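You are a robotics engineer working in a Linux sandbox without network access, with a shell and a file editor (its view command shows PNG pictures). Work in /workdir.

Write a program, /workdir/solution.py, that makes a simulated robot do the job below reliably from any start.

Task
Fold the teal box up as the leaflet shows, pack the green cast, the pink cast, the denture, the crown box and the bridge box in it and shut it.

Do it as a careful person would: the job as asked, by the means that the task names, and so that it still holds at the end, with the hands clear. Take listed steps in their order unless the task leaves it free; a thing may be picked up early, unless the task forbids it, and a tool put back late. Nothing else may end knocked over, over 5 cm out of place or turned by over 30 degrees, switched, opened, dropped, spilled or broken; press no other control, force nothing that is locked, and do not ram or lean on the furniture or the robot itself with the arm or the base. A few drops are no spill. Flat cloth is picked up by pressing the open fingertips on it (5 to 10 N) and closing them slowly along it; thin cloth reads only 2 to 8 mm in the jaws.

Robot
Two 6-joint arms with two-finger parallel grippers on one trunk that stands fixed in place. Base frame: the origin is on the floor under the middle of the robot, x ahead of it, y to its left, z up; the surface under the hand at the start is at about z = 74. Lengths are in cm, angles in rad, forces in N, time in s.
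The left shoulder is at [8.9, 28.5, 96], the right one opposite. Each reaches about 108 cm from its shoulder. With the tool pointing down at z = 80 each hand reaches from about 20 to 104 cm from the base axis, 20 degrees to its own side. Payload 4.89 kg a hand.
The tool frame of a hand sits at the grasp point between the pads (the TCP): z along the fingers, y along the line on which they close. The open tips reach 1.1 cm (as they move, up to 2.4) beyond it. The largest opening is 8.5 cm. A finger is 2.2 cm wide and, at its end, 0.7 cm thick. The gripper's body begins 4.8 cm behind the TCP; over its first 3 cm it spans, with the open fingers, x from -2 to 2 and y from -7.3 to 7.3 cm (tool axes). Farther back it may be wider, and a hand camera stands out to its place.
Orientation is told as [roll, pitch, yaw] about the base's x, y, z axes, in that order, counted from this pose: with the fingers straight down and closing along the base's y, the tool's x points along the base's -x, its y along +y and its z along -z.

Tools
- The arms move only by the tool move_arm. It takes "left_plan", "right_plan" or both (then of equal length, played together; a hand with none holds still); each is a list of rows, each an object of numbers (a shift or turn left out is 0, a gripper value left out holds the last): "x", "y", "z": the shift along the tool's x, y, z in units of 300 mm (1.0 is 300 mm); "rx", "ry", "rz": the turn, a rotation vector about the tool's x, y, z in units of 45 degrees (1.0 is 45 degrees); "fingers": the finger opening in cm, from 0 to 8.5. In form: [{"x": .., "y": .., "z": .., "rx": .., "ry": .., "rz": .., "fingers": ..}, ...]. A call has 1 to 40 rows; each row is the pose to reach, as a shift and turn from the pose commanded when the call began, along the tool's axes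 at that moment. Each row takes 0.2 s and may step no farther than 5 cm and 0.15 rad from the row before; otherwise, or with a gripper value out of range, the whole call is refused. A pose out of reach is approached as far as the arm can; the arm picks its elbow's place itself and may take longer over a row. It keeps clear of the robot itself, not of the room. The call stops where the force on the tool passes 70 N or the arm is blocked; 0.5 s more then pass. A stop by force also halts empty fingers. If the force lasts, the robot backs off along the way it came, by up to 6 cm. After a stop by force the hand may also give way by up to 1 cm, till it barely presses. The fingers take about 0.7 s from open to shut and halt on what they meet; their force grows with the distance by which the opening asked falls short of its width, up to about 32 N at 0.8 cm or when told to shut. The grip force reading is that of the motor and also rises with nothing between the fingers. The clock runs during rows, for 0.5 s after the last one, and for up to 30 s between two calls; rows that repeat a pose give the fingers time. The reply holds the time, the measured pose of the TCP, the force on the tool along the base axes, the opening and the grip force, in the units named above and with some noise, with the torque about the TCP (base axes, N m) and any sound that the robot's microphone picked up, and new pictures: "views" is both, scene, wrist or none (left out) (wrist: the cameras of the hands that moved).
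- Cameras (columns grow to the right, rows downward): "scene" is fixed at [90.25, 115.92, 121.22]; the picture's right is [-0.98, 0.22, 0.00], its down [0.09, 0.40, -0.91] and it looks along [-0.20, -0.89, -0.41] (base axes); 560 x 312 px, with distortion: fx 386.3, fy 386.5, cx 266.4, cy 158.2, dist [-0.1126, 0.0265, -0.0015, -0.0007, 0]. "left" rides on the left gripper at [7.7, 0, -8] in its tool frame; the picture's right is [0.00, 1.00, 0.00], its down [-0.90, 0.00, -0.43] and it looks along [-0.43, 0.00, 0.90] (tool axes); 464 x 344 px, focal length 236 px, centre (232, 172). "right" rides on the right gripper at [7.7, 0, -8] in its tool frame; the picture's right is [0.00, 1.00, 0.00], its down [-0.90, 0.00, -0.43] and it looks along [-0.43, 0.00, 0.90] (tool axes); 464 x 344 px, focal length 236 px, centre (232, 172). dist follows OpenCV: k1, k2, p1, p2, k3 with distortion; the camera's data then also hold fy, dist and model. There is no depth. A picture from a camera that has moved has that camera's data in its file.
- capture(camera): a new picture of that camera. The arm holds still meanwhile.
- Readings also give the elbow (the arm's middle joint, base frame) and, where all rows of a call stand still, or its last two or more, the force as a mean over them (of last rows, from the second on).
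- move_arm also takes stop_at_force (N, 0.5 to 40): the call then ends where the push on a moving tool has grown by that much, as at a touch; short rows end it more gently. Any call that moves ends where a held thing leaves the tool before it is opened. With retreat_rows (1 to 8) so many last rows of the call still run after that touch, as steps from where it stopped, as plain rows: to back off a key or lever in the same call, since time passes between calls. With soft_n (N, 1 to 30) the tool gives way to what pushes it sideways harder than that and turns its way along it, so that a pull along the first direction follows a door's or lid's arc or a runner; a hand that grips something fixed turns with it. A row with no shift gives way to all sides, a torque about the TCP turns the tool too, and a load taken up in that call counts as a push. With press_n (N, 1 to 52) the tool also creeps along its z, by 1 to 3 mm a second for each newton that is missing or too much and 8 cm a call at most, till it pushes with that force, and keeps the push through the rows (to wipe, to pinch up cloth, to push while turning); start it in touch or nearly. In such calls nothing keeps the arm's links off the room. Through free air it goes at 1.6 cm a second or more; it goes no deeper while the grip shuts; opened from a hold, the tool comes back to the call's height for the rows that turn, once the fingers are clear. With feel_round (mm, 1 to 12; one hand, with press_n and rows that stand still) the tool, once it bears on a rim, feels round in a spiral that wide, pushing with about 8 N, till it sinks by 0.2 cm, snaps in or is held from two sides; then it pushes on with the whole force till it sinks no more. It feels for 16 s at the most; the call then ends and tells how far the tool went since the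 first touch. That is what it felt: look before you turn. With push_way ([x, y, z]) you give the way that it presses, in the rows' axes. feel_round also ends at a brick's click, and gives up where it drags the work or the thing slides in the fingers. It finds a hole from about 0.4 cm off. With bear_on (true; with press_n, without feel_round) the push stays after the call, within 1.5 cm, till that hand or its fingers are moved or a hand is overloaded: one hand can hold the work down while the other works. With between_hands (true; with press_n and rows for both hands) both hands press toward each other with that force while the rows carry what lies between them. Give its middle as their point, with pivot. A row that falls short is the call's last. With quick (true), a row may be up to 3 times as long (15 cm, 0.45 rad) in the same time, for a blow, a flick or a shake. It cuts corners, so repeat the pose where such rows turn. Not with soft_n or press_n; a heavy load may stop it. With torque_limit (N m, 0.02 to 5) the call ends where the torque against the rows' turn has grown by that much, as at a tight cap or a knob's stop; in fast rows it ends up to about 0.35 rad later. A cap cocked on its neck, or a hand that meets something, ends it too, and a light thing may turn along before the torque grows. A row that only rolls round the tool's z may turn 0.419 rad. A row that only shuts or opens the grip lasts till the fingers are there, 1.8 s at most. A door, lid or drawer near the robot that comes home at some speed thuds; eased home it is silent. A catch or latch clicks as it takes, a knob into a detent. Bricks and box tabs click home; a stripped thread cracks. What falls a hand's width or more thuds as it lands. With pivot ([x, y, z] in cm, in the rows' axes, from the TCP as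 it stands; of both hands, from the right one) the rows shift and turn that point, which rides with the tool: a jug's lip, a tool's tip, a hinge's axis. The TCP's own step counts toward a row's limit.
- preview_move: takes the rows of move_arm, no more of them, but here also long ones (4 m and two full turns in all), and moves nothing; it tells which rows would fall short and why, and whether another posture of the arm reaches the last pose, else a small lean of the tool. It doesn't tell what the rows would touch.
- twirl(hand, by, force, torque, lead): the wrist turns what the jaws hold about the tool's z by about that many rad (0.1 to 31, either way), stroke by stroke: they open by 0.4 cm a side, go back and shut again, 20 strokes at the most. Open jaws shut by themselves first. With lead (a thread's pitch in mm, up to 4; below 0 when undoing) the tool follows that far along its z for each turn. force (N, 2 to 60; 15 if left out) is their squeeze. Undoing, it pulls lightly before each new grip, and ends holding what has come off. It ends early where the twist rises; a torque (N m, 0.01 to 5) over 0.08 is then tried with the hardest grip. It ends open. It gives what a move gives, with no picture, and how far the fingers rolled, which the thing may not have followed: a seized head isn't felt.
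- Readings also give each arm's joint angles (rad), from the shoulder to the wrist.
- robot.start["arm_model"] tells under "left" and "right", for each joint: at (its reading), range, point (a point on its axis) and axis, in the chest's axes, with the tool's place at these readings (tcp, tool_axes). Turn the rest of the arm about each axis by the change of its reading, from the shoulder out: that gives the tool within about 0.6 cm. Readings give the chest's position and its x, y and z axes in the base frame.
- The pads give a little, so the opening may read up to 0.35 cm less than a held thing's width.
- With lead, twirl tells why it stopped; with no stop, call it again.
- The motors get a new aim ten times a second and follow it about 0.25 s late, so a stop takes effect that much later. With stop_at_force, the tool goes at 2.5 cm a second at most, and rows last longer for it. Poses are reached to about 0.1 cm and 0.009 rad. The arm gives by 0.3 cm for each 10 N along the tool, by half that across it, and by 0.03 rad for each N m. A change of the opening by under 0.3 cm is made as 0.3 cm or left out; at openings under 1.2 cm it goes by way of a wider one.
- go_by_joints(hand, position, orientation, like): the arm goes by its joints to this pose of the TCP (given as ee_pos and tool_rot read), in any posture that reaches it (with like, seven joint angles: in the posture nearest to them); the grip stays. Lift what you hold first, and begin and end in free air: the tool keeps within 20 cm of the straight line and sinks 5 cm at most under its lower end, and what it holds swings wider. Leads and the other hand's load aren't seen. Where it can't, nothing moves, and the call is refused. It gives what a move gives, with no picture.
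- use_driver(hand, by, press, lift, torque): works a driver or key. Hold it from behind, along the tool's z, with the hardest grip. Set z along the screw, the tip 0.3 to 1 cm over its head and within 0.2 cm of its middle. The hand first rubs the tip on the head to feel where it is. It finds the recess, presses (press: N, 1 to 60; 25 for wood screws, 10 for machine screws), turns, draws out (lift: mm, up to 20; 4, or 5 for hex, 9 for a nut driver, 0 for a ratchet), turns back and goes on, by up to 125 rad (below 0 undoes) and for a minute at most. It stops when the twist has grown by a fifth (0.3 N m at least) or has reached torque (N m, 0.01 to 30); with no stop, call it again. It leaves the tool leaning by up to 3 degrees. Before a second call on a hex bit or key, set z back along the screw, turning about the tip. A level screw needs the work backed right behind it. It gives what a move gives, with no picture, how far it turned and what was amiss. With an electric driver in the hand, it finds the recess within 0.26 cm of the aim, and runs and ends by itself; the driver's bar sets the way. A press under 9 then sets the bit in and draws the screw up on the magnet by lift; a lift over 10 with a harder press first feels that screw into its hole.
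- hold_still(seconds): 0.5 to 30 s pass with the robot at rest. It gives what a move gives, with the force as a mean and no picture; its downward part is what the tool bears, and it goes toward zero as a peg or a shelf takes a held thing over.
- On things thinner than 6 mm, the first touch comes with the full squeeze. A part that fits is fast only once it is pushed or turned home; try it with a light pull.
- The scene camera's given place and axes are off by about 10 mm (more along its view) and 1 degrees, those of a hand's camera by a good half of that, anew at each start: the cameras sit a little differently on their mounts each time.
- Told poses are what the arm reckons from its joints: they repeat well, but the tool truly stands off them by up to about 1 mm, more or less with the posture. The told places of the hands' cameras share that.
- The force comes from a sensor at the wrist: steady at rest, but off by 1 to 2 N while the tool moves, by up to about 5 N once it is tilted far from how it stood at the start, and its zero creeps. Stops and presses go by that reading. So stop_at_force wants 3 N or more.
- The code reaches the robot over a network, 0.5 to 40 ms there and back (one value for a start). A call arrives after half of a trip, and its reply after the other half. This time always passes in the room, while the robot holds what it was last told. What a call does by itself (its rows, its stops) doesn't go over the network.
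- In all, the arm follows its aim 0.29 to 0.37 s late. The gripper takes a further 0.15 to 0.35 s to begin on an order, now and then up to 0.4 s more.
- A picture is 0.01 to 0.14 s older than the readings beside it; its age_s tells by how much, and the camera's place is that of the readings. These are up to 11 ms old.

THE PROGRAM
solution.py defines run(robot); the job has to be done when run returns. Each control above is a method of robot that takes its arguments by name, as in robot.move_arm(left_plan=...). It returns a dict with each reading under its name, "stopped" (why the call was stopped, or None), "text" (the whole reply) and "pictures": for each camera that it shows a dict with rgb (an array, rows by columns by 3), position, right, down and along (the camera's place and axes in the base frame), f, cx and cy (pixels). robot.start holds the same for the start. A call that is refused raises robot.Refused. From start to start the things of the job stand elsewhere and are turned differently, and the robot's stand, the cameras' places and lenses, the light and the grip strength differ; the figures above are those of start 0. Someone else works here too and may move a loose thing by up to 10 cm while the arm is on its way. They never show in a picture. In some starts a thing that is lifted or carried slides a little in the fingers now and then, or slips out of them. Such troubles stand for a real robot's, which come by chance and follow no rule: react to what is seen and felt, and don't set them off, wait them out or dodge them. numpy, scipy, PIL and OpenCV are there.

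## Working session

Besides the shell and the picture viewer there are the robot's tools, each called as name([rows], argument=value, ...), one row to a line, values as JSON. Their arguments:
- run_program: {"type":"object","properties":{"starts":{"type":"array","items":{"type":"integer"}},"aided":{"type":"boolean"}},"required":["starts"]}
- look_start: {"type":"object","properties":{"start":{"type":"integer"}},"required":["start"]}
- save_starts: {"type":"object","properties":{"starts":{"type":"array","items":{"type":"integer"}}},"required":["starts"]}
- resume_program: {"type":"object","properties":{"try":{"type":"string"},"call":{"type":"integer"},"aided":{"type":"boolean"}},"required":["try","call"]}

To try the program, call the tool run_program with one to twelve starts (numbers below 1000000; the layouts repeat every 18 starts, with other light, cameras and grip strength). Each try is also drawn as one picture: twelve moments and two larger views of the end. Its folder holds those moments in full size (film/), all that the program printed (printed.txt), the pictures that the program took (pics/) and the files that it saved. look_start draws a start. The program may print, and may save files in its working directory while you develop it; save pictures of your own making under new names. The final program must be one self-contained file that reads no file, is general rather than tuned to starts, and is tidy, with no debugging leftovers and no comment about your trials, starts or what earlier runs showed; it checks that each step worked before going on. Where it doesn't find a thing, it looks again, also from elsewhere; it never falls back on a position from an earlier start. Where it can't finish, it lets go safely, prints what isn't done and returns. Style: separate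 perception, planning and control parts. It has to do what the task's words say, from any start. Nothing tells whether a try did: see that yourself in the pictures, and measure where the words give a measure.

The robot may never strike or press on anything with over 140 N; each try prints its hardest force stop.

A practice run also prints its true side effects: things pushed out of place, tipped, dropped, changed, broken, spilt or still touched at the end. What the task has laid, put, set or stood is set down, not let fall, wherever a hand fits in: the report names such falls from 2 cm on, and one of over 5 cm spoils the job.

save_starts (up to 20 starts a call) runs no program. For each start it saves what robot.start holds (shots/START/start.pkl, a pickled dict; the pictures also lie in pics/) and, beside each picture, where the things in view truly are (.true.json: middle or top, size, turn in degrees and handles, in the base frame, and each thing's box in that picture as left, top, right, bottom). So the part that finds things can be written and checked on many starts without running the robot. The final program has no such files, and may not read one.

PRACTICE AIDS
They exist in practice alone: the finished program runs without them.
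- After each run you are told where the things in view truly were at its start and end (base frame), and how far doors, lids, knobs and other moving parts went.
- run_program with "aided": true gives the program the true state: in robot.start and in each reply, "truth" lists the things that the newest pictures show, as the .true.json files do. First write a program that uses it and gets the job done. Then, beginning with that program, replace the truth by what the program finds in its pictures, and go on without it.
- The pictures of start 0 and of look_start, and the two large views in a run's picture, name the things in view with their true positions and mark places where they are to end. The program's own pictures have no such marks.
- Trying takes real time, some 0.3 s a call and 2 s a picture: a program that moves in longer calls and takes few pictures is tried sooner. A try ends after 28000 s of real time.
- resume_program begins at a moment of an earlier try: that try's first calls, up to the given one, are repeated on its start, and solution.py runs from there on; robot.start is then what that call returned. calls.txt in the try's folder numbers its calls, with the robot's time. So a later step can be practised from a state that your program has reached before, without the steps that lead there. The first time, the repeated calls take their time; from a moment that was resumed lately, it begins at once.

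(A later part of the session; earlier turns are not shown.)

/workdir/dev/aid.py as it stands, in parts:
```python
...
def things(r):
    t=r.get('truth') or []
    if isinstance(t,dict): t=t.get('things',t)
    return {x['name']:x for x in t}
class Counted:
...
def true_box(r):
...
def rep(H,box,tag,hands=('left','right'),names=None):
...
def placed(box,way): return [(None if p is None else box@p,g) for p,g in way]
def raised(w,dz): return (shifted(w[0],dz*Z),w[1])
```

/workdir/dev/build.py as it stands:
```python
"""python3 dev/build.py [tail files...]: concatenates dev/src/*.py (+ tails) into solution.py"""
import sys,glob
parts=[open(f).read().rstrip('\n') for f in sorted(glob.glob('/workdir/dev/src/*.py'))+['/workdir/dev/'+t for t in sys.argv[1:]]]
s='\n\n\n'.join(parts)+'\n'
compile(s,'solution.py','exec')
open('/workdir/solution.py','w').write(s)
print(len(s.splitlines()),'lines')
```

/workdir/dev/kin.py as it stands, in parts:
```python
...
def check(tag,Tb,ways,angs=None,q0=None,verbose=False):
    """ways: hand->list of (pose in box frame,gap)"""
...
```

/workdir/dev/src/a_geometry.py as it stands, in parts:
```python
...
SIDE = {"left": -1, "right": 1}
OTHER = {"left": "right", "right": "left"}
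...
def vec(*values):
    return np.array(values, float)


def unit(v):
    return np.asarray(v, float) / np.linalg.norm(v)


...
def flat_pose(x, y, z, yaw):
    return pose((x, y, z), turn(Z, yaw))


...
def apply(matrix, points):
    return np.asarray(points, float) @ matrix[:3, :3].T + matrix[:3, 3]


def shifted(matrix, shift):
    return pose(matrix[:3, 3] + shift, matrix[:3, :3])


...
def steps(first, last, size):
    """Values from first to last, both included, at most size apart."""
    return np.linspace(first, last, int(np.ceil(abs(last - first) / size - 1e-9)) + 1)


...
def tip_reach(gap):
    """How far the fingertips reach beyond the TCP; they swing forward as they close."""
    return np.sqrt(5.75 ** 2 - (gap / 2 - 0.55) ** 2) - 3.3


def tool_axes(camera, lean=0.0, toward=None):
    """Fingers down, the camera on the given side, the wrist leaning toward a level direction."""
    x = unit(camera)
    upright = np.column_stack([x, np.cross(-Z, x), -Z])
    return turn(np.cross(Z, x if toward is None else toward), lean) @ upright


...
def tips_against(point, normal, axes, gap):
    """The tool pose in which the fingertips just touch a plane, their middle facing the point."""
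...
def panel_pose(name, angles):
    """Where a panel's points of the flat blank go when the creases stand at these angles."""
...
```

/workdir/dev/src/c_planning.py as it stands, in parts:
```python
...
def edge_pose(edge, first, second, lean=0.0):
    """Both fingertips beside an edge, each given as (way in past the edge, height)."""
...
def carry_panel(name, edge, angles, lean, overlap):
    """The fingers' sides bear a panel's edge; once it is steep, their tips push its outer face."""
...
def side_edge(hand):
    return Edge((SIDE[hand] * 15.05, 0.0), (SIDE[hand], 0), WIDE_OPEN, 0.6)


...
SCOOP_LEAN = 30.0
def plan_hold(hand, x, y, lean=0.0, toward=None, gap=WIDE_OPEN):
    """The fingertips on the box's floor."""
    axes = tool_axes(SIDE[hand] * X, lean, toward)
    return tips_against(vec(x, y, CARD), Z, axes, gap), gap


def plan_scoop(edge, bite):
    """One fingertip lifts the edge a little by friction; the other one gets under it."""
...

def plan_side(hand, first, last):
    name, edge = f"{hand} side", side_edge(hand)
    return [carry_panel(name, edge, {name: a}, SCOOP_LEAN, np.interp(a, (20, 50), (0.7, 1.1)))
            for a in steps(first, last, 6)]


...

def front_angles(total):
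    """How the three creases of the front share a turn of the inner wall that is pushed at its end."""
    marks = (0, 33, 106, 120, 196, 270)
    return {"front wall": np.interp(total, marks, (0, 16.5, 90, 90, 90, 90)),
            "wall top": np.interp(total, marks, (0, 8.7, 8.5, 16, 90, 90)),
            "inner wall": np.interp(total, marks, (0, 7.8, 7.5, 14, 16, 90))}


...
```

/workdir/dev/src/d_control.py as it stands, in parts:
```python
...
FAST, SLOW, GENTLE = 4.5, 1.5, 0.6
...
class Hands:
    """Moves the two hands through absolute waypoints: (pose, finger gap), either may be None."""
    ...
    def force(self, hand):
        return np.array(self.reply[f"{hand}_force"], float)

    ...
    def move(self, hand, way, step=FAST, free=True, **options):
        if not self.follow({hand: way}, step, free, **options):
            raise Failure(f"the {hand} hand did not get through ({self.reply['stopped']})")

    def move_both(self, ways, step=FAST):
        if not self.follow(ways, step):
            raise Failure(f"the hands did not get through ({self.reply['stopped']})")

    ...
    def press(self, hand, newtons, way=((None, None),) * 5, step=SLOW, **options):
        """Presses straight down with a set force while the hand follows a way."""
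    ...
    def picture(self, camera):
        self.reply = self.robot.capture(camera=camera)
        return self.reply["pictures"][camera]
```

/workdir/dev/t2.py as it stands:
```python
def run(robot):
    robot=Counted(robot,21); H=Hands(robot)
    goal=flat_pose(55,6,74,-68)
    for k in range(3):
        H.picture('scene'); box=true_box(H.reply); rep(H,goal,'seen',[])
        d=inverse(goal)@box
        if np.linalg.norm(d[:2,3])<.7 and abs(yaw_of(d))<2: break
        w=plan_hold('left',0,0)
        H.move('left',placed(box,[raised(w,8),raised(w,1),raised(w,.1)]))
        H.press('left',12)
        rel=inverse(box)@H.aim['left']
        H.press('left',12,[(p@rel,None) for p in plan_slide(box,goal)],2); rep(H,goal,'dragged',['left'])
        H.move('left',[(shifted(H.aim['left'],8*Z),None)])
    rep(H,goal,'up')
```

resume_program(try="runs/009_start0", call=21, aided=true)

```text
start 0: the program crashed; ended at 44 s after 1 calls; force stops 0; side effects: none; picture: runs/010_start0/film.png
truly, at the start (base frame, cm): teal box middle [70.1, 18.4, 74.1], turned -26.0 degrees; green cast middle [87.8, 61.0, 75.3], turned 139.0 degrees; teal box inside top [70.2, 18.5, 74.3], turned -26.0 degrees; pink cast middle [102.7, 57.6, 75.3], turned 34.0 degrees; denture middle [52.0, -7.0, 75.0], turned -132.0 degrees; crown box middle [71.9, -9.0, 75.1], turned -21.0 degrees; bridge box middle [44.0, 12.1, 75.1], turned -93.0 degrees; teal box left back ear middle [63.7, 33.5, 74.1], turned to 0.0 degrees (shut 90.0, open 0.0); teal box left side middle [59.0, 23.9, 74.1], turned to 0.0 degrees (shut 90.0, open 0.0); teal box inner wall middle [62.5, 3.1, 74.1], turned to -0.0 degrees (shut 90.0, open 0.0); teal box left lid wing middle [69.5, 42.8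, 74.1], turned to 0.0 degrees (shut 90.0, open 0.0); teal box wall top middle [63.9, 5.8, 74.1], turned to -0.0 degrees (shut 90.0, open 0.0); teal box front wall middle [65.2, 8.6, 74.1], turned to -0.0 degrees (shut 90.0, open 0.0); teal box left front ear middle [54.2, 14.2, 74.1], turned to -0.0 degrees (shut 90.0, open 0.0); teal box back wall middle [74.9, 28.2, 74.1], turned to -0.0 degrees (shut 90.0, open 0.0); teal box right front ear middle [76.4, 3.2, 74.1], turned to -0.0 degrees (shut 90.0, open 0.0)
truly, at the end (base frame, cm): teal box middle [70.1, 18.4, 74.1], turned -26.0 degrees; green cast middle [87.8, 61.0, 75.3], turned 139.0 degrees; teal box inside top [70.2, 18.5, 74.3], turned -26.0 degrees; pink cast middle [102.7, 57.6, 75.3], turned 34.0 degrees; denture middle [56.0, -31.1, 75.0], turned -132.0 degrees; crown box middle [66.0, -36.0, 75.1], turned -21.0 degrees; bridge box middle [47.0, -22.0, 75.1], turned -93.0 degrees; teal box left lid wing middle [69.5, 42.8, 74.1], turned to 0.0 degrees (shut 90.0, open 0.0); teal box left back ear middle [63.7, 33.5, 74.1], turned to 0.0 degrees (shut 90.0, open 0.0); teal box lid middle [79.5, 37.5, 74.1], turned to 0.0 degrees (shut 90.0, open 0.0); teal box left side middle [59.0, 23.9, 74.1], turned to 0.0 degrees (shut 90.0, open 0.0); teal box back wall middle [74.9, 28.2, 74.1], turned to -0.0 degrees (shut 90.0, open 0.0); teal box lid flap middle [83.9, 46.4, 74.1], turned to 0.0 degrees (shut 90.0, open 0.0); teal box left front ear middle [54.2, 14.2, 74.1], turned to -0.0 degrees (shut 90.0, open 0.0); teal box right lid wing middle [89.8, 32.8, 74.1], turned to 0.0 degrees (shut 90.0, open 0.0); teal box right back ear middle [86.0, 22.5, 74.1], turned to 0.0 degrees (shut 90.0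, open 0.0)
truly, parts that move: teal box left back ear turns from 90 (shut) to 0 (open) degrees: 0 at the start, 0 to 0 on the way, 0 at the end; teal box left side turns from 90 (shut) to 0 (open) degrees: 0 at the start, 0 to 0 on the way, 0 at the end; teal box inner wall turns from 90 (shut) to 0 (open) degrees: -0 at the start, -0 to -0 on the way, -0 at the end; teal box left lid wing turns from 90 (shut) to 0 (open) degrees: 0 at the start, 0 to 0 on the way, 0 at the end; teal box wall top turns from 90 (shut) to 0 (open) degrees: -0 at the start, -0 to -0 on the way, -0 at the end; teal box front wall turns from 90 (shut) to 0 (open) degrees: -0 at the start, -0 to -0 on the way, -0 at the end; teal box left front ear turns from 90 (shut) to 0 (open) degrees: -0 at the start, -0 to -0 on the way, -0 at the end; teal box back wall turns from 90 (shut) to 0 (open) degrees: -0 at the start, -0 to -0 on the way, -0 at the end
Traceback (most recent call last):
  File "solution.py", line 507, in run
    H.picture('scene'); box=true_box(H.reply); rep(H,goal,'seen',[])
                                               ~~~^^^^^^^^^^^^^^^^^^
  File "solution.py", line 491, in rep
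    r=H.reply; T=things(r); o=f"[{H.robot.n}] {tag} t={r['time_s']:.0f}"
                                                       ~^^^^^^^^^^
KeyError: 'time_s'
```

```bash
cd /workdir && python3 - <<'EOF'
s=open('dev/src/d_control.py').read()
s=s.replace('''        self.reply = self.robot.capture(camera=camera)
        return self.reply["pictures"][camera]''','''        return self.robot.capture(camera=camera)["pictures"][camera]''')
open('dev/src/d_control.py','w').write(s)
s=open('dev/aid.py').read()
s=s.replace("r=H.reply; T=things(r); o=f\"[{H.robot.n}] {tag} t={r['time_s']:.0f}\"","r=H.robot.last; T=things(r); o=f\"[{H.robot.n}] {tag} t={H.reply.get('time_s',0):.0f}\"")
open('dev/aid.py','w').write(s)
EOF
sed -i 's/true_box(H.reply)/true_box(robot.last)/' dev/t2.py; python3 dev/build.py aid.py t2.py
```

```text
515 lines
```

resume_program(try="runs/009_start0", call=21, aided=true)

```text
start 0: the program ran to its end; ended at 76 s after 16 calls; force stops 0; side effects: none; picture: runs/011_start0/film.png
truly, at the start (base frame, cm): teal box middle [70.1, 18.4, 74.1], turned -26.0 degrees; green cast middle [87.8, 61.0, 75.3], turned 139.0 degrees; teal box inside top [70.2, 18.5, 74.3], turned -26.0 degrees; pink cast middle [102.7, 57.6, 75.3], turned 34.0 degrees; denture middle [52.0, -7.0, 75.0], turned -132.0 degrees; crown box middle [71.9, -9.0, 75.1], turned -21.0 degrees; bridge box middle [44.0, 12.1, 75.1], turned -93.0 degrees; teal box left back ear middle [63.7, 33.5, 74.1], turned to 0.0 degrees (shut 90.0, open 0.0); teal box left side middle [59.0, 23.9, 74.1], turned to 0.0 degrees (shut 90.0, open 0.0); teal box inner wall middle [62.5, 3.1, 74.1], turned to -0.0 degrees (shut 90.0, open 0.0); teal box left lid wing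 middle [69.5, 42.8, 74.1], turned to 0.0 degrees (shut 90.0, open 0.0); teal box wall top middle [63.9, 5.8, 74.1], turned to -0.0 degrees (shut 90.0, open 0.0); teal box front wall middle [65.2, 8.6, 74.1], turned to -0.0 degrees (shut 90.0, open 0.0); teal box left front ear middle [54.2, 14.2, 74.1], turned to -0.0 degrees (shut 90.0, open 0.0); teal box back wall middle [74.9, 28.2, 74.1], turned to -0.0 degrees (shut 90.0, open 0.0); teal box right front ear middle [76.4, 3.2, 74.1], turned to -0.0 degrees (shut 90.0, open 0.0)
truly, at the end (base frame, cm): teal box middle [54.9, 5.9, 74.2], turned -66.0 degrees; green cast middle [87.8, 61.0, 75.3], turned 139.0 degrees; teal box inside top [55.1, 6.0, 74.3], turned -66.0 degrees; pink cast middle [102.7, 57.6, 75.3], turned 34.0 degrees; denture middle [56.0, -31.1, 75.0], turned -132.0 degrees; crown box middle [66.0, -36.0, 75.1], turned -21.0 degrees; bridge box middle [47.0, -22.0, 75.1], turned -93.0 degrees; teal box back wall middle [64.9, 10.4, 74.1], turned to -0.0 degrees (shut 90.0, open 0.0); teal box front wall middle [44.9, 1.5, 74.2], turned to 0.0 degrees (shut 90.0, open 0.0); teal box left side middle [49.9, 17.3, 74.2], turned to 0.0 degrees (shut 90.0, open 0.0); teal box right side middle [59.9, -5.4, 74.2], turned to 0.1 degrees (shut 90.0, open 0.0); teal box wall top middle [42.1, 0.3, 74.2], turned to -0.0 degrees (shut 90.0, open 0.0); teal box left back ear middle [59.7, 21.6, 74.2], turned to 0.1 degrees (shut 90.0, open 0.0); teal box right back ear middle [69.8, -1.1, 74.2], turned to 0.0 degrees (shut 90.0, open 0.0); teal box left front ear middle [40.1, 12.9, 74.2], turned to 0.0 degrees (shut 90.0, open 0.0); teal box right front ear middle [50.1, -9.8, 74.2], turned to 0.0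 degrees (shut 90.0, open 0.0)
truly, parts that move: teal box left back ear turns from 90 (shut) to 0 (open) degrees: 0 at the start, 0 to 0.1 on the way, 0.1 at the end; teal box left side turns from 90 (shut) to 0 (open) degrees: 0 at the start, 0 to 0 on the way, 0 at the end; teal box inner wall turns from 90 (shut) to 0 (open) degrees: -0 at the start, -0 to -0 on the way, -0 at the end; teal box left lid wing turns from 90 (shut) to 0 (open) degrees: 0 at the start, 0 to 0 on the way, 0 at the end; teal box wall top turns from 90 (shut) to 0 (open) degrees: -0 at the start, -0 to -0 on the way, -0 at the end; teal box front wall turns from 90 (shut) to 0 (open) degrees: -0 at the start, -0 to -0 on the way, 0 at the end; teal box left front ear turns from 90 (shut) to 0 (open) degrees: -0 at the start, -0 to -0 on the way, 0 at the end; teal box back wall turns from 90 (shut) to 0 (open) degrees: -0 at the start, -0 to -0 on the way, -0 at the end
[22] seen t=44 box -5.87,18.62,41.7 z74.1 tl0 | 
[25] dragged t=57 box 0.38,2.88,17.9 z74.1 tl0 |l [0.17 0.22 0.18] F[ 2.8  2.  10.4] g8.68 | 
   STOPPED 26 stopped in row 2 (left hand): the held thing left the tool; the commanded pose is now the measured one
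[28] seen t=59 box 0.32,2.85,17.8 z74.2 tl0 | 
[31] dragged t=68 box 0.53,0.15,6.0 z74.1 tl0 |l [0.2 0.1 0.2] F[ 1.5 -2.8 17.7] g8.63 | 
[33] seen t=69 box 0.37,0.11,5.9 z74.2 tl0 | 
[36] dragged t=75 box 0.13,-0.09,2.0 z74.1 tl0 |l [0.13 0.06 0.17] F[ 2.9 -1.7 10.4] g8.63 | 
[37] up t=76 box 0.03,-0.11,1.9 z74.2 tl0 |l [-0.05  0.    7.65] F[-0.6 -0.9  0.3] g8.53 |r [ 36.13 -19.96  25.99] F[-0.3  0.1 -0.2] g8.53 |
```

```bash
cd /workdir && cat > dev/fold.py <<'EOF'
def out_dir(box,edge): return box[:3,:3]@vec(*edge.outward,0)
def hold(H,box,hand,w,others=None,N=30):
    ways={hand:placed(box,[raised(w,10),raised(w,1),raised(w,.1)])}
    ways.update(others or {})
    H.move_both(ways); H.press(hand,N,bear_on=True)
def scoop(H,box,hand,edge,names):
    H.move(hand,placed(box,[edge_pose(edge,(-.5,0),(-1.,0))]*3),free=False); rest=H.force(hand); rep(H,box,'beside',[hand],names)
    bite=.2
    for k in range(5):
        H.move(hand,placed(box,[edge_pose(edge,(bite,0),(bite-.5,0))]*3),free=False)
        push=(H.force(hand)-rest)@out_dir(box,edge); rep(H,box,f'bite {bite:.2f} push {push:.1f}',[hand],names)
        if push>1.5: bite+=(6-push)/20; break
        bite+=.25
    W=placed(box,plan_scoop(edge,bite))
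    H.move(hand,W[:3],free=False); rep(H,box,'A up',[hand],names)
    H.move(hand,W[3:6],free=False); rep(H,box,'B in',[hand],names)
    H.move(hand,W[6:],free=False); rep(H,box,'lean',[hand],names)
def chunks(H,box,hand,W,n,tag,names,step=SLOW):
    for i in range(0,len(W),n):
        H.move(hand,placed(box,W[i:i+n]),step,free=False); rep(H,box,f'{tag}{i}',[hand],names)
def up(H,hand,dz=10): H.move(hand,[(shifted(H.aim[hand],dz*Z),None)])
def see(H,tag,ref=None):
    H.picture('scene'); b=true_box(H.robot.last); rep(H,b if ref is None else ref,tag,[]); return b
EOF
cat > dev/t3.py <<'EOF'
def run(robot):
    robot=Counted(robot,37); H=Hands(robot)
    box=see(H,'start')
    for h in SIDE:
        o=OTHER[h]; e=side_edge(h); N=[h+' side']
        w=edge_pose(e,(-.6,0),(-1.1,0))
        H.move(h,placed(box,[raised(w,12)]))
        hold(H,box,o,plan_hold(o,SIDE[o]*2,0),{h:placed(box,[raised(w,12),raised(w,1)])})
        scoop(H,box,h,e,N)
        chunks(H,box,h,plan_side(h,20,106),3,'arc',N)
        H.move(h,placed(box,plan_side(h,100,70)),free=False); rep(H,box,'back',[h],N)
        H.move_both({k:[(shifted(H.aim[k],10*Z),None)] for k in SIDE})
        box=see(H,'after',box)
EOF
python3 dev/build.py aid.py fold.py t3.py
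```

```text
539 lines
```

resume_program(try="runs/011_start0", call=37, aided=true)

```text
start 0: the program ran to its end; ended at 124 s after 35 calls; force stops 0; side effects: none; picture: runs/012_start0/film.png
truly, at the start (base frame, cm): teal box middle [70.1, 18.4, 74.1], turned -26.0 degrees; green cast middle [87.8, 61.0, 75.3], turned 139.0 degrees; teal box inside top [70.2, 18.5, 74.3], turned -26.0 degrees; pink cast middle [102.7, 57.6, 75.3], turned 34.0 degrees; denture middle [52.0, -7.0, 75.0], turned -132.0 degrees; crown box middle [71.9, -9.0, 75.1], turned -21.0 degrees; bridge box middle [44.0, 12.1, 75.1], turned -93.0 degrees; teal box left back ear middle [63.7, 33.5, 74.1], turned to 0.0 degrees (shut 90.0, open 0.0); teal box left side middle [59.0, 23.9, 74.1], turned to 0.0 degrees (shut 90.0, open 0.0); teal box inner wall middle [62.5, 3.1, 74.1], turned to -0.0 degrees (shut 90.0, open 0.0); teal box left lid wing middle [69.5, 42.8, 74.1], turned to 0.0 degrees (shut 90.0, open 0.0); teal box wall top middle [63.9, 5.8, 74.1], turned to -0.0 degrees (shut 90.0, open 0.0); teal box front wall middle [65.2, 8.6, 74.1], turned to -0.0 degrees (shut 90.0, open 0.0); teal box left front ear middle [54.2, 14.2, 74.1], turned to -0.0 degrees (shut 90.0, open 0.0); teal box back wall middle [74.9, 28.2, 74.1], turned to -0.0 degrees (shut 90.0, open 0.0); teal box right front ear middle [76.4, 3.2, 74.1], turned to -0.0 degrees (shut 90.0, open 0.0)
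truly, at the end (base frame, cm): teal box middle [55.0, 6.1, 74.2], turned -66.0 degrees; green cast middle [87.8, 61.0, 75.3], turned 139.0 degrees; teal box inside top [55.2, 6.2, 74.3], turned -66.0 degrees; pink cast middle [102.7, 57.6, 75.3], turned 34.0 degrees; denture middle [56.0, -31.1, 75.0], turned -132.0 degrees; crown box middle [66.0, -36.0, 75.1], turned -21.0 degrees; bridge box middle [47.0, -22.0, 75.1], turned -93.0 degrees; teal box right side middle [59.6, -4.2, 76.3], turned to 52.4 degrees (shut 90.0, open 0.0); teal box left side middle [50.4, 16.5, 76.3], turned to 51.1 degrees (shut 90.0, open 0.0); teal box front wall middle [45.0, 1.7, 74.2], turned to -0.0 degrees (shut 90.0, open 0.0); teal box back wall middle [65.0, 10.6, 74.2], turned to 0.0 degrees (shut 90.0, open 0.0); teal box right front ear middle [49.8, -8.6, 76.3], turned to 0.0 degrees (shut 90.0, open 0.0); teal box right back ear middle [69.4, 0.2, 76.3], turned to 0.0 degrees (shut 90.0, open 0.0); teal box left front ear middle [40.5, 12.1, 76.3], turned to -0.0 degrees (shut 90.0, open 0.0); teal box left back ear middle [60.2, 20.9, 76.3], turned to 0.0 degrees (shut 90.0, open 0.0); teal box wall top middle [42.2, 0.4, 74.1], turned to 0.0 degrees (shut 90.0, open 0.0)
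truly, parts that move: teal box left back ear turns from 90 (shut) to 0 (open) degrees: 0 at the start, 0 to 0.1 on the way, 0 at the end; teal box left side turns from 90 (shut) to 0 (open) degrees: 0 at the start, 0 to 103.7 on the way, 51.1 at the end; teal box inner wall turns from 90 (shut) to 0 (open) degrees: -0 at the start, -0 to -0 on the way, -0 at the end; teal box left lid wing turns from 90 (shut) to 0 (open) degrees: 0 at the start, 0 to 0 on the way, 0 at the end; teal box wall top turns from 90 (shut) to 0 (open) degrees: -0 at the start, -0 to -0 on the way, 0 at the end; teal box front wall turns from 90 (shut) to 0 (open) degrees: -0 at the start, -0 to -0 on the way, -0 at the end; teal box left front ear turns from 90 (shut) to 0 (open) degrees: -0 at the start, -0 to -0 on the way, -0 at the end; teal box back wall turns from 90 (shut) to 0 (open) degrees: -0 at the start, -0.1 to -0 on the way, 0 at the end
-16.93   0.05   0.07] F[-0.4 -0.4  0.1] g8.53 | LS=0
[43] bite 0.20 push 6.2 t=86 box 0.00,0.00,-0.0 z74.1 tl0 |l [-16.39   0.03   0.07] F[-6.6 -1.3  2. ] g8.55 | LS=-0
[44] A up t=88 box -0.00,-0.00,0.0 z74.1 tl0 |l [-16.37   0.06   0.3 ] F[-8.1  0.2 -0.8] g8.53 | LS=5
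[45] B in t=89 box -0.00,-0.00,0.0 z74.1 tl0 |l [-16.39  -0.07   0.31] F[-6.6 -0.9  0.1] g8.53 | LS=5
[46] lean t=90 box 0.04,0.05,0.1 z74.1 tl0 |l [-15.73  -0.02   0.6 ] F[-7.1 -0.7 -2. ] g8.53 | LS=16
[47] arc0 t=92 box 0.05,0.05,0.1 z74.1 tl0 |l [-15.11  -0.02   1.65] F[-11.    0.4   0.6] g8.53 | LS=29
[48] arc3 t=93 box 0.05,0.05,0.1 z74.1 tl0 |l [-13.85  -0.     2.7 ] F[-7.4 -1.   0.7] g8.53 | LS=48
[49] arc6 t=94 box 0.06,0.05,0.1 z74.1 tl0 |l [-12.55  -0.01   3.54] F[-6.5 -0.2  0. ] g8.53 | LS=64
[50] arc9 t=96 box 0.06,0.05,0.1 z74.1 tl0 |l [-11.38   0.01   3.97] F[-6.2 -0.7 -0.1] g8.53 | LS=81
[51] arc12 t=97 box 0.07,0.06,0.0 z74.1 tl0 |l [-10.06   0.     4.03] F[-5.5 -0.6  1.6] g8.53 | LS=98
[52] arc15 t=98 box 0.07,0.06,0.0 z74.1 tl0 |l [-9.61 -0.01  3.93] F[-5.5 -0.8  2.4] g8.53 | LS=104
[53] back t=100 box 0.06,0.06,0.1 z74.1 tl0 |l [-12.26   0.01   3.65] F[-2.7 -1.   0.9] g8.53 | LS=69
[55] after t=101 box 0.88,0.06,0.2 z74.2 tl0 | LS=51
[59] beside t=108 box 0.03,0.01,0.0 z74.1 tl0 |r [16.9  -0.06  0.02] F[ 0.1 -0.2  0.3] g8.53 | RS=1
[60] bite 0.20 push 9.4 t=109 box 0.03,0.01,0.0 z74.1 tl0 |r [16.45 -0.07 -0.  ] F[ 9.6 -1.4  0.6] g8.53 | RS=0
[61] A up t=110 box 0.01,0.01,0.0 z74.1 tl0 |r [16.46 -0.11  0.31] F[ 4.2 -1.9 -1.8] g8.53 | RS=6
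[62] B in t=112 box 0.01,0.02,0.1 z74.1 tl0 |r [16.42  0.07  0.31] F[ 4.5 -0.4 -1.6] g8.48 | RS=6
[63] lean t=113 box 0.01,0.00,-0.1 z74.1 tl0 |r [15.77 -0.01  0.58] F[ 2.3  2.6 -3.4] g8.53 | RS=16
[64] arc0 t=114 box 0.02,0.01,-0.0 z74.1 tl0 |r [15.03  0.    1.67] F[ 7.3 -1.1  0. ] g8.53 | RS=31
[65] arc3 t=116 box 0.02,0.01,0.0 z74.1 tl0 |r [13.83  0.01  2.72] F[4.2 0.2 0.2] g8.53 | RS=49
[66] arc6 t=117 box 0.01,0.01,-0.0 z74.1 tl0 |r [12.58  0.04  3.52] F[ 3.6  0.4 -0.6] g8.53 | RS=65
[67] arc9 t=118 box 0.01,0.02,0.0 z74.1 tl0 |r [11.27  0.02  3.94] F[ 2.9  2.2 -0.9] g8.53 | RS=83
[68] arc12 t=120 box -0.01,0.01,0.0 z74.1 tl0 |r [10.02 -0.03  3.96] F[ 2.8 -0.5 -0.4] g8.53 | RS=100
[69] arc15 t=120 box -0.00,0.01,0.0 z74.1 tl0 |r [9.62 0.   3.86] F[2.9 1.3 0. ] g8.53 | RS=105
[70] back t=122 box 0.02,0.00,-0.0 z74.1 tl0 |r [12.24 -0.03  3.63] F[-0.2  0.5  0.2] g8.53 | RS=70
[72] after t=124 box -1.01,0.10,-0.2 z74.2 tl0 | LS=51 RS=52
```

```bash
cd /workdir && cat > dev/t4.py <<'EOF'
def side_push(h,a):
    name=h+' side'; P=panel_pose(name,{name:a}); s=SIDE[h]
    axes=tool_axes(s*X,np.interp(a,(90,150),(30,5)))
    return tips_against(apply(P,vec(s*13.9,0,0)),P[:3,:3]@-Z,axes,8.5),8.5
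def run(robot):
    robot=Counted(robot,72); H=Hands(robot)
    box=see(H,'start')
    h='left'; o='right'; N=['left side']
    w=plan_side(h,40,40)[0]
    out=(shifted(w[0],vec(-1.5,0,0)),8.5)
    hold(H,box,o,plan_hold(o,4,0),{h:placed(box,[raised(out,10),out])})
    def to(a,b): return [side_push(h,x) if x>100 else plan_side(h,x,x)[0] for x in steps(a,b,8)]
    for top,wait in((104,0),(104,8),(120,0),(135,0),(150,0),(165,0),(178,0)):
        H.move(h,placed(box,to(45,top)),free=False); rep(H,box,f'top {top}',[h],N)
        if wait: H.reply=robot.hold_still(seconds=wait); rep(H,box,f'waited',[h],N)
        H.move(h,placed(box,to(top,40)),free=False); rep(H,box,f'   rest',[h],N)
    H.reply=robot.hold_still(seconds=8); rep(H,box,f'waited',[h],N)
EOF
python3 dev/build.py aid.py fold.py t4.py
```

```text
543 lines
```

resume_program(try="runs/012_start0", call=72, aided=true)

```text
start 0: the program crashed; ended at 178 s after 17 calls; force stops 0; side effects: case box is still touched; case box left side is still touched; picture: runs/013_start0/film.png
truly, at the start (base frame, cm): teal box middle [70.1, 18.4, 74.1], turned -26.0 degrees; green cast middle [87.8, 61.0, 75.3], turned 139.0 degrees; teal box inside top [70.2, 18.5, 74.3], turned -26.0 degrees; pink cast middle [102.7, 57.6, 75.3], turned 34.0 degrees; denture middle [52.0, -7.0, 75.0], turned -132.0 degrees; crown box middle [71.9, -9.0, 75.1], turned -21.0 degrees; bridge box middle [44.0, 12.1, 75.1], turned -93.0 degrees; teal box left back ear middle [63.7, 33.5, 74.1], turned to 0.0 degrees (shut 90.0, open 0.0); teal box left side middle [59.0, 23.9, 74.1], turned to 0.0 degrees (shut 90.0, open 0.0); teal box inner wall middle [62.5, 3.1, 74.1], turned to -0.0 degrees (shut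 90.0, open 0.0); teal box left lid wing middle [69.5, 42.8, 74.1], turned to 0.0 degrees (shut 90.0, open 0.0); teal box wall top middle [63.9, 5.8, 74.1], turned to -0.0 degrees (shut 90.0, open 0.0); teal box front wall middle [65.2, 8.6, 74.1], turned to -0.0 degrees (shut 90.0, open 0.0); teal box left front ear middle [54.2, 14.2, 74.1], turned to -0.0 degrees (shut 90.0, open 0.0); teal box back wall middle [74.9, 28.2, 74.1], turned to -0.0 degrees (shut 90.0, open 0.0); teal box right front ear middle [76.4, 3.2, 74.1], turned to -0.0 degrees (shut 90.0, open 0.0)
truly, at the end (base frame, cm): teal box middle [55.1, 6.1, 74.1], turned -66.0 degrees; green cast middle [87.8, 61.0, 75.3], turned 139.0 degrees; teal box inside top [55.3, 6.2, 74.3], turned -66.0 degrees; pink cast middle [102.7, 57.6, 75.3], turned 34.0 degrees; denture middle [56.0, -31.1, 75.0], turned -132.0 degrees; crown box middle [66.0, -36.0, 75.1], turned -21.0 degrees; teal box left side middle [52.3, 12.5, 75.0], turned to 162.3 degrees (shut 90.0, open 0.0); teal box right side middle [59.7, -4.3, 76.3], turned to 52.3 degrees (shut 90.0, open 0.0); teal box left front ear middle [44.3, 9.9, 77.7], turned to -78.8 degrees (shut 90.0, open 0.0); teal box left back ear middle [59.6, 16.7, 77.7], turned to -78.8 degrees (shut 90.0, open 0.0); teal box back wall middle [65.1, 10.5, 74.1], turned to 0.0 degrees (shut 90.0, open 0.0); teal box front wall middle [45.1, 1.6, 74.2], turned to 0.0 degrees (shut 90.0, open 0.0); teal box right back ear middle [69.6, 0.1, 76.3], turned to 0.0 degrees (shut 90.0, open 0.0); teal box right front ear middle [49.9, -8.6, 76.3], turned to 0.0 degrees (shut 90.0, open 0.0); teal box wall top middle [42.3, 0.4, 74.2], turned to 0.0 degrees (shut 90.0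, open 0.0); teal box inner wall middle [39.6, -0.8, 74.2], turned to 0.0 degrees (shut 90.0, open 0.0)
truly, parts that move: teal box left back ear turns from 90 (shut) to 0 (open) degrees: 0 at the start, -78.8 to 0.1 on the way, -78.8 at the end; teal box left side turns from 90 (shut) to 0 (open) degrees: 0 at the start, 0 to 162.3 on the way, 162.3 at the end; teal box inner wall turns from 90 (shut) to 0 (open) degrees: -0 at the start, -0 to -0 on the way, 0 at the end; teal box left lid wing turns from 90 (shut) to 0 (open) degrees: 0 at the start, 0 to 0 on the way, 0 at the end; teal box wall top turns from 90 (shut) to 0 (open) degrees: -0 at the start, -0 to -0 on the way, 0 at the end; teal box front wall turns from 90 (shut) to 0 (open) degrees: -0 at the start, -0 to -0 on the way, 0 at the end; teal box left front ear turns from 90 (shut) to 0 (open) degrees: -0 at the start, -78.8 to -0 on the way, -78.8 at the end; teal box back wall turns from 90 (shut) to 0 (open) degrees: -0 at the start, -0.1 to -0 on the way, 0 at the end
[73] start t=124 box 0.00,0.00,0.0 z74.2 tl0 | LS=51 RS=52
[76] top 104 t=130 box 0.01,0.02,-0.0 z74.1 tl0 |l [-9.72 -0.1   4.47] F[-4.7 -0.4 -0.7] g8.53 | LS=103
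[77]    rest t=133 box 0.01,0.02,-0.0 z74.1 tl0 |l [-14.36   0.     2.11] F[-1.9 -0.9  0.5] g8.53 | LS=54
[78] top 104 t=135 box 0.01,0.02,-0.0 z74.1 tl0 |l [-9.71 -0.08  4.48] F[-4.5 -0.5 -0.5] g8.53 | LS=102
[79] waited t=144 box 0.02,0.04,0.1 z74.1 tl0 |l [-9.7  -0.06  4.52] F[-3.7 -0.9 -0.1] g8.53 | LS=102
[80]    rest t=146 box 0.01,0.04,0.0 z74.1 tl0 |l [-14.36  -0.04   2.16] F[-2.  -1.3  0.6] g8.53 | LS=59
[81] top 120 t=149 box 0.03,0.04,0.1 z74.1 tl0 |l [-8.38 -0.01  4.28] F[-4.8 -0.8  0. ] g8.53 | LS=119
[82]    rest t=152 box 0.03,0.05,0.0 z74.1 tl0 |l [-14.38  -0.06   2.17] F[-1.6 -0.9  0.7] g8.53 | LS=63
[83] top 135 t=155 box 0.03,0.06,0.0 z74.1 tl0 |l [-7.25 -0.07  3.71] F[-3.8 -1.   1. ] g8.53 | LS=134
[84]    rest t=159 box 0.01,0.06,0.0 z74.1 tl0 |l [-14.34  -0.02   2.12] F[-2.  -1.1  0.8] g8.53 | LS=70
[85] top 150 t=162 box 0.03,0.06,0.1 z74.1 tl0 |l [-6.59 -0.03  3.09] F[-12.   -1.4   7.1] g8.55 | LS=145
[86]    rest t=166 box 0.02,0.07,0.1 z74.1 tl0 |l [-14.38  -0.01   2.17] F[-2.1 -1.3  1. ] g8.53 | LS=77
[87] top 165 t=170 box 0.09,0.10,0.0 z74.1 tl0 |l [-5.99  0.02  2.25] F[-13.4  -1.7  12.5] g8.55 | LS=156
[88]    rest t=174 box 0.07,0.09,0.1 z74.1 tl0 |l [-14.32  -0.04   2.18] F[-2.2 -1.   0.8] g8.53 | LS=84
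Traceback (most recent call last):
  File "solution.py", line 540, in run
    H.move(h,placed(box,to(45,top)),free=False); rep(H,box,f'top {top}',[h],N)
    ~~~~~~^^^^^^^^^^^^^^^^^^^^^^^^^^^^^^^^^^^^^
  File "solution.py", line 428, in move
    raise Failure(f"the {hand} hand did not get through ({self.reply['stopped']})")
<run_path>.Failure: the left hand did not get through (None)
```

```bash
cd /workdir
python3 - <<'EOF'
s=open('dev/t4.py').read()
s=s.replace("((104,0),(104,8),(120,0),(135,0),(150,0),(165,0),(178,0))","((132,0),(132,0),(132,5),(132,10),(132,20),(132,30),(132,30))").replace("to(45,top)","to(50,top)").replace("to(top,40)","to(top,50)")
open('dev/t4.py','w').write(s)
EOF
python3 dev/build.py aid.py fold.py t4.py
```

```text
543 lines
```

resume_program(try="runs/012_start0", call=72, aided=true)

```text
start 0: the program ran to its end; ended at 277 s after 23 calls; force stops 0; side effects: case box is still touched; picture: runs/014_start0/film.png
truly, at the start (base frame, cm): teal box middle [70.1, 18.4, 74.1], turned -26.0 degrees; green cast middle [87.8, 61.0, 75.3], turned 139.0 degrees; teal box inside top [70.2, 18.5, 74.3], turned -26.0 degrees; pink cast middle [102.7, 57.6, 75.3], turned 34.0 degrees; denture middle [52.0, -7.0, 75.0], turned -132.0 degrees; crown box middle [71.9, -9.0, 75.1], turned -21.0 degrees; bridge box middle [44.0, 12.1, 75.1], turned -93.0 degrees; teal box left back ear middle [63.7, 33.5, 74.1], turned to 0.0 degrees (shut 90.0, open 0.0); teal box left side middle [59.0, 23.9, 74.1], turned to 0.0 degrees (shut 90.0, open 0.0); teal box inner wall middle [62.5, 3.1, 74.1], turned to -0.0 degrees (shut 90.0, open 0.0); teal box left lid wing middle [69.5, 42.8, 74.1], turned to 0.0 degrees (shut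 90.0, open 0.0); teal box wall top middle [63.9, 5.8, 74.1], turned to -0.0 degrees (shut 90.0, open 0.0); teal box front wall middle [65.2, 8.6, 74.1], turned to -0.0 degrees (shut 90.0, open 0.0); teal box left front ear middle [54.2, 14.2, 74.1], turned to -0.0 degrees (shut 90.0, open 0.0); teal box back wall middle [74.9, 28.2, 74.1], turned to -0.0 degrees (shut 90.0, open 0.0); teal box right front ear middle [76.4, 3.2, 74.1], turned to -0.0 degrees (shut 90.0, open 0.0)
truly, at the end (base frame, cm): teal box middle [55.1, 6.2, 74.1], turned -66.0 degrees; green cast middle [87.8, 61.0, 75.3], turned 139.0 degrees; teal box inside top [55.3, 6.2, 74.3], turned -66.0 degrees; pink cast middle [102.7, 57.6, 75.3], turned 34.0 degrees; denture middle [56.0, -31.1, 75.0], turned -132.0 degrees; crown box middle [66.0, -36.0, 75.1], turned -21.0 degrees; teal box left side middle [50.9, 15.5, 76.9], turned to 77.7 degrees (shut 90.0, open 0.0); teal box right side middle [59.8, -4.2, 76.3], turned to 52.3 degrees (shut 90.0, open 0.0); teal box left front ear middle [41.1, 11.1, 76.8], turned to -0.0 degrees (shut 90.0, open 0.0); teal box back wall middle [65.1, 10.6, 74.1], turned to 0.0 degrees (shut 90.0, open 0.0); teal box left back ear middle [60.7, 19.9, 76.8], turned to 0.0 degrees (shut 90.0, open 0.0); teal box front wall middle [45.1, 1.7, 74.1], turned to -0.0 degrees (shut 90.0, open 0.0); teal box right back ear middle [69.6, 0.2, 76.3], turned to 0.0 degrees (shut 90.0, open 0.0); teal box right front ear middle [49.9, -8.6, 76.3], turned to 0.0 degrees (shut 90.0, open 0.0); teal box wall top middle [42.3, 0.4, 74.2], turned to 0.0 degrees (shut 90.0, open 0.0); teal box inner wall middle [39.6, -0.8, 74.2], turned to 0.0 degrees (shut 90.0, open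 0.0)
truly, parts that move: teal box left back ear turns from 90 (shut) to 0 (open) degrees: 0 at the start, 0 to 0 on the way, 0 at the end; teal box left side turns from 90 (shut) to 0 (open) degrees: 0 at the start, 0 to 130.9 on the way, 77.7 at the end; teal box inner wall turns from 90 (shut) to 0 (open) degrees: -0 at the start, -0 to -0 on the way, 0 at the end; teal box left lid wing turns from 90 (shut) to 0 (open) degrees: 0 at the start, 0 to 0 on the way, 0 at the end; teal box wall top turns from 90 (shut) to 0 (open) degrees: -0 at the start, -0 to -0 on the way, 0 at the end; teal box front wall turns from 90 (shut) to 0 (open) degrees: -0 at the start, -0 to -0 on the way, -0 at the end; teal box left front ear turns from 90 (shut) to 0 (open) degrees: -0 at the start, -0 to -0 on the way, -0 at the end; teal box back wall turns from 90 (shut) to 0 (open) degrees: -0 at the start, -0 to -0 on the way, 0 at the end
[73] start t=124 box 0.00,0.00,0.0 z74.2 tl0 | LS=51 RS=52
[76] top 132 t=131 box 0.03,0.02,-0.0 z74.1 tl0 |l [-7.51 -0.02  3.84] F[-4.1  0.5  0.6] g8.53 | LS=131
[77]    rest t=134 box 0.00,0.02,-0.0 z74.1 tl0 |l [-13.63  -0.1    2.66] F[-1.8 -0.9  0.8] g8.53 | LS=66
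[78] top 132 t=137 box 0.03,0.02,-0.0 z74.1 tl0 |l [-7.46 -0.04  3.86] F[-2.7 -0.6  1.7] g8.53 | LS=131
[79]    rest t=140 box 0.02,0.04,-0.0 z74.1 tl0 |l [-13.69  -0.08   2.67] F[-2.  -1.   0.7] g8.53 | LS=70
[80] top 132 t=143 box 0.03,0.03,0.0 z74.1 tl0 |l [-7.47 -0.03  3.85] F[-3.3 -0.5  1. ] g8.53 | LS=131
[81] waited t=149 box 0.02,0.04,0.1 z74.1 tl0 |l [-7.47 -0.02  3.84] F[-3.1 -0.8  1.2] g8.53 | LS=131
[82]    rest t=152 box 0.00,0.04,0.1 z74.1 tl0 |l [-13.72  -0.06   2.66] F[-1.7 -1.   0.6] g8.53 | LS=77
[83] top 132 t=155 box 0.02,0.05,0.1 z74.1 tl0 |l [-7.49 -0.06  3.86] F[-2.7  0.2  1.3] g8.53 | LS=131
[84] waited t=166 box 0.01,0.06,0.1 z74.1 tl0 |l [-7.49 -0.06  3.86] F[-2.3  0.   1.3] g8.53 | LS=131
[85]    rest t=169 box 0.01,0.06,0.2 z74.1 tl0 |l [-13.68  -0.04   2.67] F[-2.  -1.4  0.5] g8.53 | LS=77
[86] top 132 t=172 box 0.01,0.06,0.1 z74.1 tl0 |l [-7.48 -0.07  3.87] F[-3.1 -0.1  1.1] g8.53 | LS=131
[87] waited t=192 box 0.01,0.08,0.2 z74.1 tl0 |l [-7.48 -0.07  3.86] F[-2.7  0.1  1.2] g8.53 | LS=131
[88]    rest t=195 box 0.00,0.08,0.2 z74.1 tl0 |l [-13.73  -0.04   2.67] F[-1.5 -0.9  0.4] g8.53 | LS=78
[89] top 132 t=198 box 0.01,0.08,0.2 z74.1 tl0 |l [-7.48 -0.05  3.81] F[-2.6  0.3  1.8] g8.55 | LS=131
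[90] waited t=229 box -0.00,0.09,0.2 z74.1 tl0 |l [-7.47 -0.06  3.79] F[-2.2 -0.2  2. ] g8.53 | LS=131
[91]    rest t=232 box -0.01,0.09,0.2 z74.1 tl0 |l [-13.67  -0.05   2.7 ] F[-2.  -1.1  0.6] g8.53 | LS=78
[92] top 132 t=235 box -0.00,0.11,0.2 z74.1 tl0 |l [-7.51  0.    3.81] F[-2.8 -0.2  0.9] g8.53 | LS=131
[93] waited t=266 box 0.01,0.14,0.1 z74.1 tl0 |l [-7.5   0.01  3.81] F[-2.4 -0.2  1.4] g8.53 | LS=131
[94]    rest t=269 box 0.01,0.14,0.2 z74.1 tl0 |l [-13.69  -0.08   2.65] F[-1.8 -1.5  0.7] g8.53 | LS=78
[95] waited t=277 box 0.01,0.14,0.2 z74.1 tl0 |l [-13.68  -0.08   2.65] F[-1.9 -1.3  0.5] g8.53 | LS=78
```

```bash
cd /workdir && python3 - <<'EOF'
s=open('dev/src/c_planning.py').read()
old=s[s.index('def plan_side('):s.index('def front_angles')]
new='''def push_panel(name, angles, point, axes, gap):
    """The fingertips against the outer face of a panel, at a point given in the flat blank."""
    placed = panel_pose(name, angles)
    return tips_against(apply(placed, vec(*point, 0)), placed[:3, :3] @ -Z, axes, gap), gap


def plan_side(hand, first, last):
    name, edge, s = f"{hand} side", side_edge(hand), SIDE[hand]
    way = []
    for angle in steps(first, last, 8):
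        if angle < 100:
            overlap = np.interp(angle, (20, 50, 100), (0.7, 1.1, 0.8))
            way.append(carry_panel(name, edge, {name: angle}, SCOOP_LEAN, overlap))
        else:
            axes = tool_axes(s * X, np.interp(angle, (100, 150), (SCOOP_LEAN, 5)))
            way.append(push_panel(name, {name: angle}, (s * 13.9, 0), axes, edge.gap))
    return way


def plan_ear(hand, end, first, last, side_angle):
    """The shut fingers push an ear round its upright crease."""
    s, e = SIDE[hand], -1 if end == "front" else 1
    name = f"{hand} {end} ear"
    axes = tool_axes(s * X, 10, unit(vec(s, e, 0)))
    way = []
    for angle in steps(first, last, 10):
        side = side_angle + np.interp(angle, (-5, 10, 70, 130), (0, 8, 5, -4))
        way.append(push_panel(name, {f"{hand} side": side, name: angle}, (s * 11.7, e * 11.7), axes, 0.0))
    return way


'''
s=s.replace(old,new)
open('dev/src/c_planning.py','w').write(s)
EOF
cat > dev/chk1.py <<'EOF'
from kin import *
exec(open('src/c_planning.py').read())
Tb=flat_pose(55,6,74,-68)
for h in SIDE:
    o=OTHER[h]; e=side_edge(h)
    A={f'{o} side':80}
    check('side '+h,Tb,{h:plan_side(h,20,134),o:[plan_hold(o,SIDE[o]*3,0,10)]},[{**A,f'{h} side':a} for a in steps(20,134,8)])
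    A={'left side':80,'right side':80}
    for end,y in(('front',2.5),('back',-2)):
        check(end+' ear '+h,Tb,{h:plan_ear(h,end,-20,140,80),o:[plan_hold(o,SIDE[o]*4,y,10)]},[{**A,f'{h} {end} ear':a} for a in steps(-20,140,10)])
for T,g in plan_ear('left','front',-20,140,80): print(np.round(apply(T,(0,0,tip_reach(g))),2),end='; ')
print()
for T,g in plan_side('left',20,134): print(np.round(apply(T,(0,0,tip_reach(g))),2),end='; ')
EOF
cd dev && python3 chk1.py
```

```text
side left {'arm': 3.62, 'table': 3.23, 'err': 0.01} | l elbow>2.15 j5 1.07..1.39 j6 -1.23..-0.95 | r elbow>1.67 j5 1.40..1.40 j6 -1.49..-1.49
     {'left finger left side': (0.05, 4), 'right finger floor': (0.03, 0)}
front ear left {'arm': 7.26, 'table': 3.99, 'err': 0.01} | l elbow>2.22 j5 1.57..1.58 j6 -0.81..-0.71 | r elbow>1.60 j5 1.40..1.40 j6 -1.50..-1.50
     {'left body left front ear': (0.59, 0), 'left finger left front ear': (-0.35, 3), 'right finger floor': (0.03, 0)}
back ear left {'arm': 6.85, 'table': 3.99, 'err': 0.01} | l elbow>1.79 j5 1.40..1.41 j6 -1.15..-1.01 | r elbow>1.74 j5 1.40..1.40 j6 -1.50..-1.50
     {'left body left back ear': (0.59, 0), 'left finger left back ear': (-0.36, 3), 'right finger floor': (0.03, 0)}
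side right {'arm': 3.62, 'table': 3.23, 'err': 0.0} | r elbow>1.71 j5 1.05..1.34 j6 -1.85..-1.57 | l elbow>2.03 j5 1.44..1.44 j6 -0.86..-0.86
     {'right finger right side': (0.05, 5), 'left finger floor': (0.03, 0)}
front ear right {'arm': 7.26, 'table': 3.99, 'err': 0.01} | r elbow>1.96 j5 1.44..1.46 j6 -1.63..-1.50 | l elbow>2.01 j5 1.43..1.43 j6 -0.91..-0.91
     {'right body right front ear': (0.59, 0), 'right finger right front ear': (-0.35, 3), 'left finger floor': (0.03, 0)}
back ear right {'arm': 6.85, 'table': 3.99, 'err': 0.01} | r elbow>1.12 j5 1.44..1.45 j6 -1.62..-1.53 | l elbow>2.09 j5 1.44..1.44 j6 -0.85..-0.85
     {'right body right back ear': (0.59, 0), 'right finger right back ear': (-0.36, 3), 'left finger floor': (0.03, 0)}
[-12.82 -10.91   1.67]; [-12.09 -11.39   1.8 ]; [-11.16 -11.7    2.02]; [-10.39 -11.88   2.18]; [ -9.83 -11.98   2.19]; [ -9.22 -11.99   2.23]; [ -8.58 -11.87   2.27]; [ -7.92 -11.61   2.33]; [ -7.3  -11.19   2.39]; [ -6.75 -10.62   2.46]; [-6.36 -9.92  2.59]; [-6.12 -9.11  2.72]; [-6.   -8.59  2.84]; [-5.97 -7.99  2.95]; [-6.05 -7.33  3.05]; [-6.27 -6.63  3.11]; [-6.54 -5.94  3.04]; 
[-15.38   0.     0.7 ]; [-15.06   0.     1.27]; [-14.65   0.     1.81]; [-14.16   0.     2.29]; [-13.61   0.     2.71]; [-13.07   0.     3.19]; [-12.55   0.     3.54]; [-12.03   0.     3.81]; [-11.47   0.     4.  ]; [-10.88   0.     4.12]; [-10.27   0.     4.17]; [-9.59  0.    4.51]; [-8.97  0.    4.44]; [-8.36  0.    4.29]; [-7.78  0.    4.05]; [-7.24  0.    3.73]; 
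```

```bash
cd /workdir && cat >> dev/fold.py <<'EOF'
def wait(H,s): H.reply=H.robot.hold_still(seconds=s)
def both_up(H,first,dz=10):
    up(H,first,3); H.move_both({k:[(shifted(H.aim[k],(dz-3*(k==first))*Z),None)] for k in SIDE})
def do_side(H,box,h):
    o=OTHER[h]; e=side_edge(h); N=[h+' side']
    w=edge_pose(e,(-.6,0),(-1.1,0))
    H.move(h,placed(box,[raised(w,12)]))
    hold(H,box,o,plan_hold(o,SIDE[o]*3,0,10),{h:placed(box,[raised(w,12),raised(w,1)])})
    scoop(H,box,h,e,N)
    H.move(h,placed(box,plan_side(h,20,135)),free=False); wait(H,6); rep(H,box,'top',[h],N)
    H.move(h,placed(box,plan_side(h,127,55)),free=False); rep(H,box,'back',[h],N)
    both_up(H,h)
def do_ear(H,box,h,end,top=140,sa=80):
    o=OTHER[h]; N=[h+' side',f'{h} {end} ear']
    W=plan_ear(h,end,-20,top,sa)
    H.move(h,placed(box,[raised(W[0],12)]))
    hold(H,box,o,plan_hold(o,SIDE[o]*4,2.5 if end=='front' else -2,10),{h:placed(box,[raised(W[0],12),W[0]])},15)
    chunks(H,box,h,W[1:],4,'ear',N); wait(H,5)
    H.move(h,placed(box,W[-2:7:-1]),free=False); rep(H,box,'back',[h],N)
    both_up(H,h)
EOF
cat > dev/t5.py <<'EOF'
def run(robot):
    robot=Counted(robot,37); H=Hands(robot)
    box=see(H,'start')
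    for h in('right','left'): do_side(H,box,h); box=see(H,'after',box)
    for h in('left','right'): do_ear(H,box,h,'front'); box=see(H,'after',box)
EOF
python3 dev/build.py aid.py fold.py t5.py
```

```text
562 lines
```

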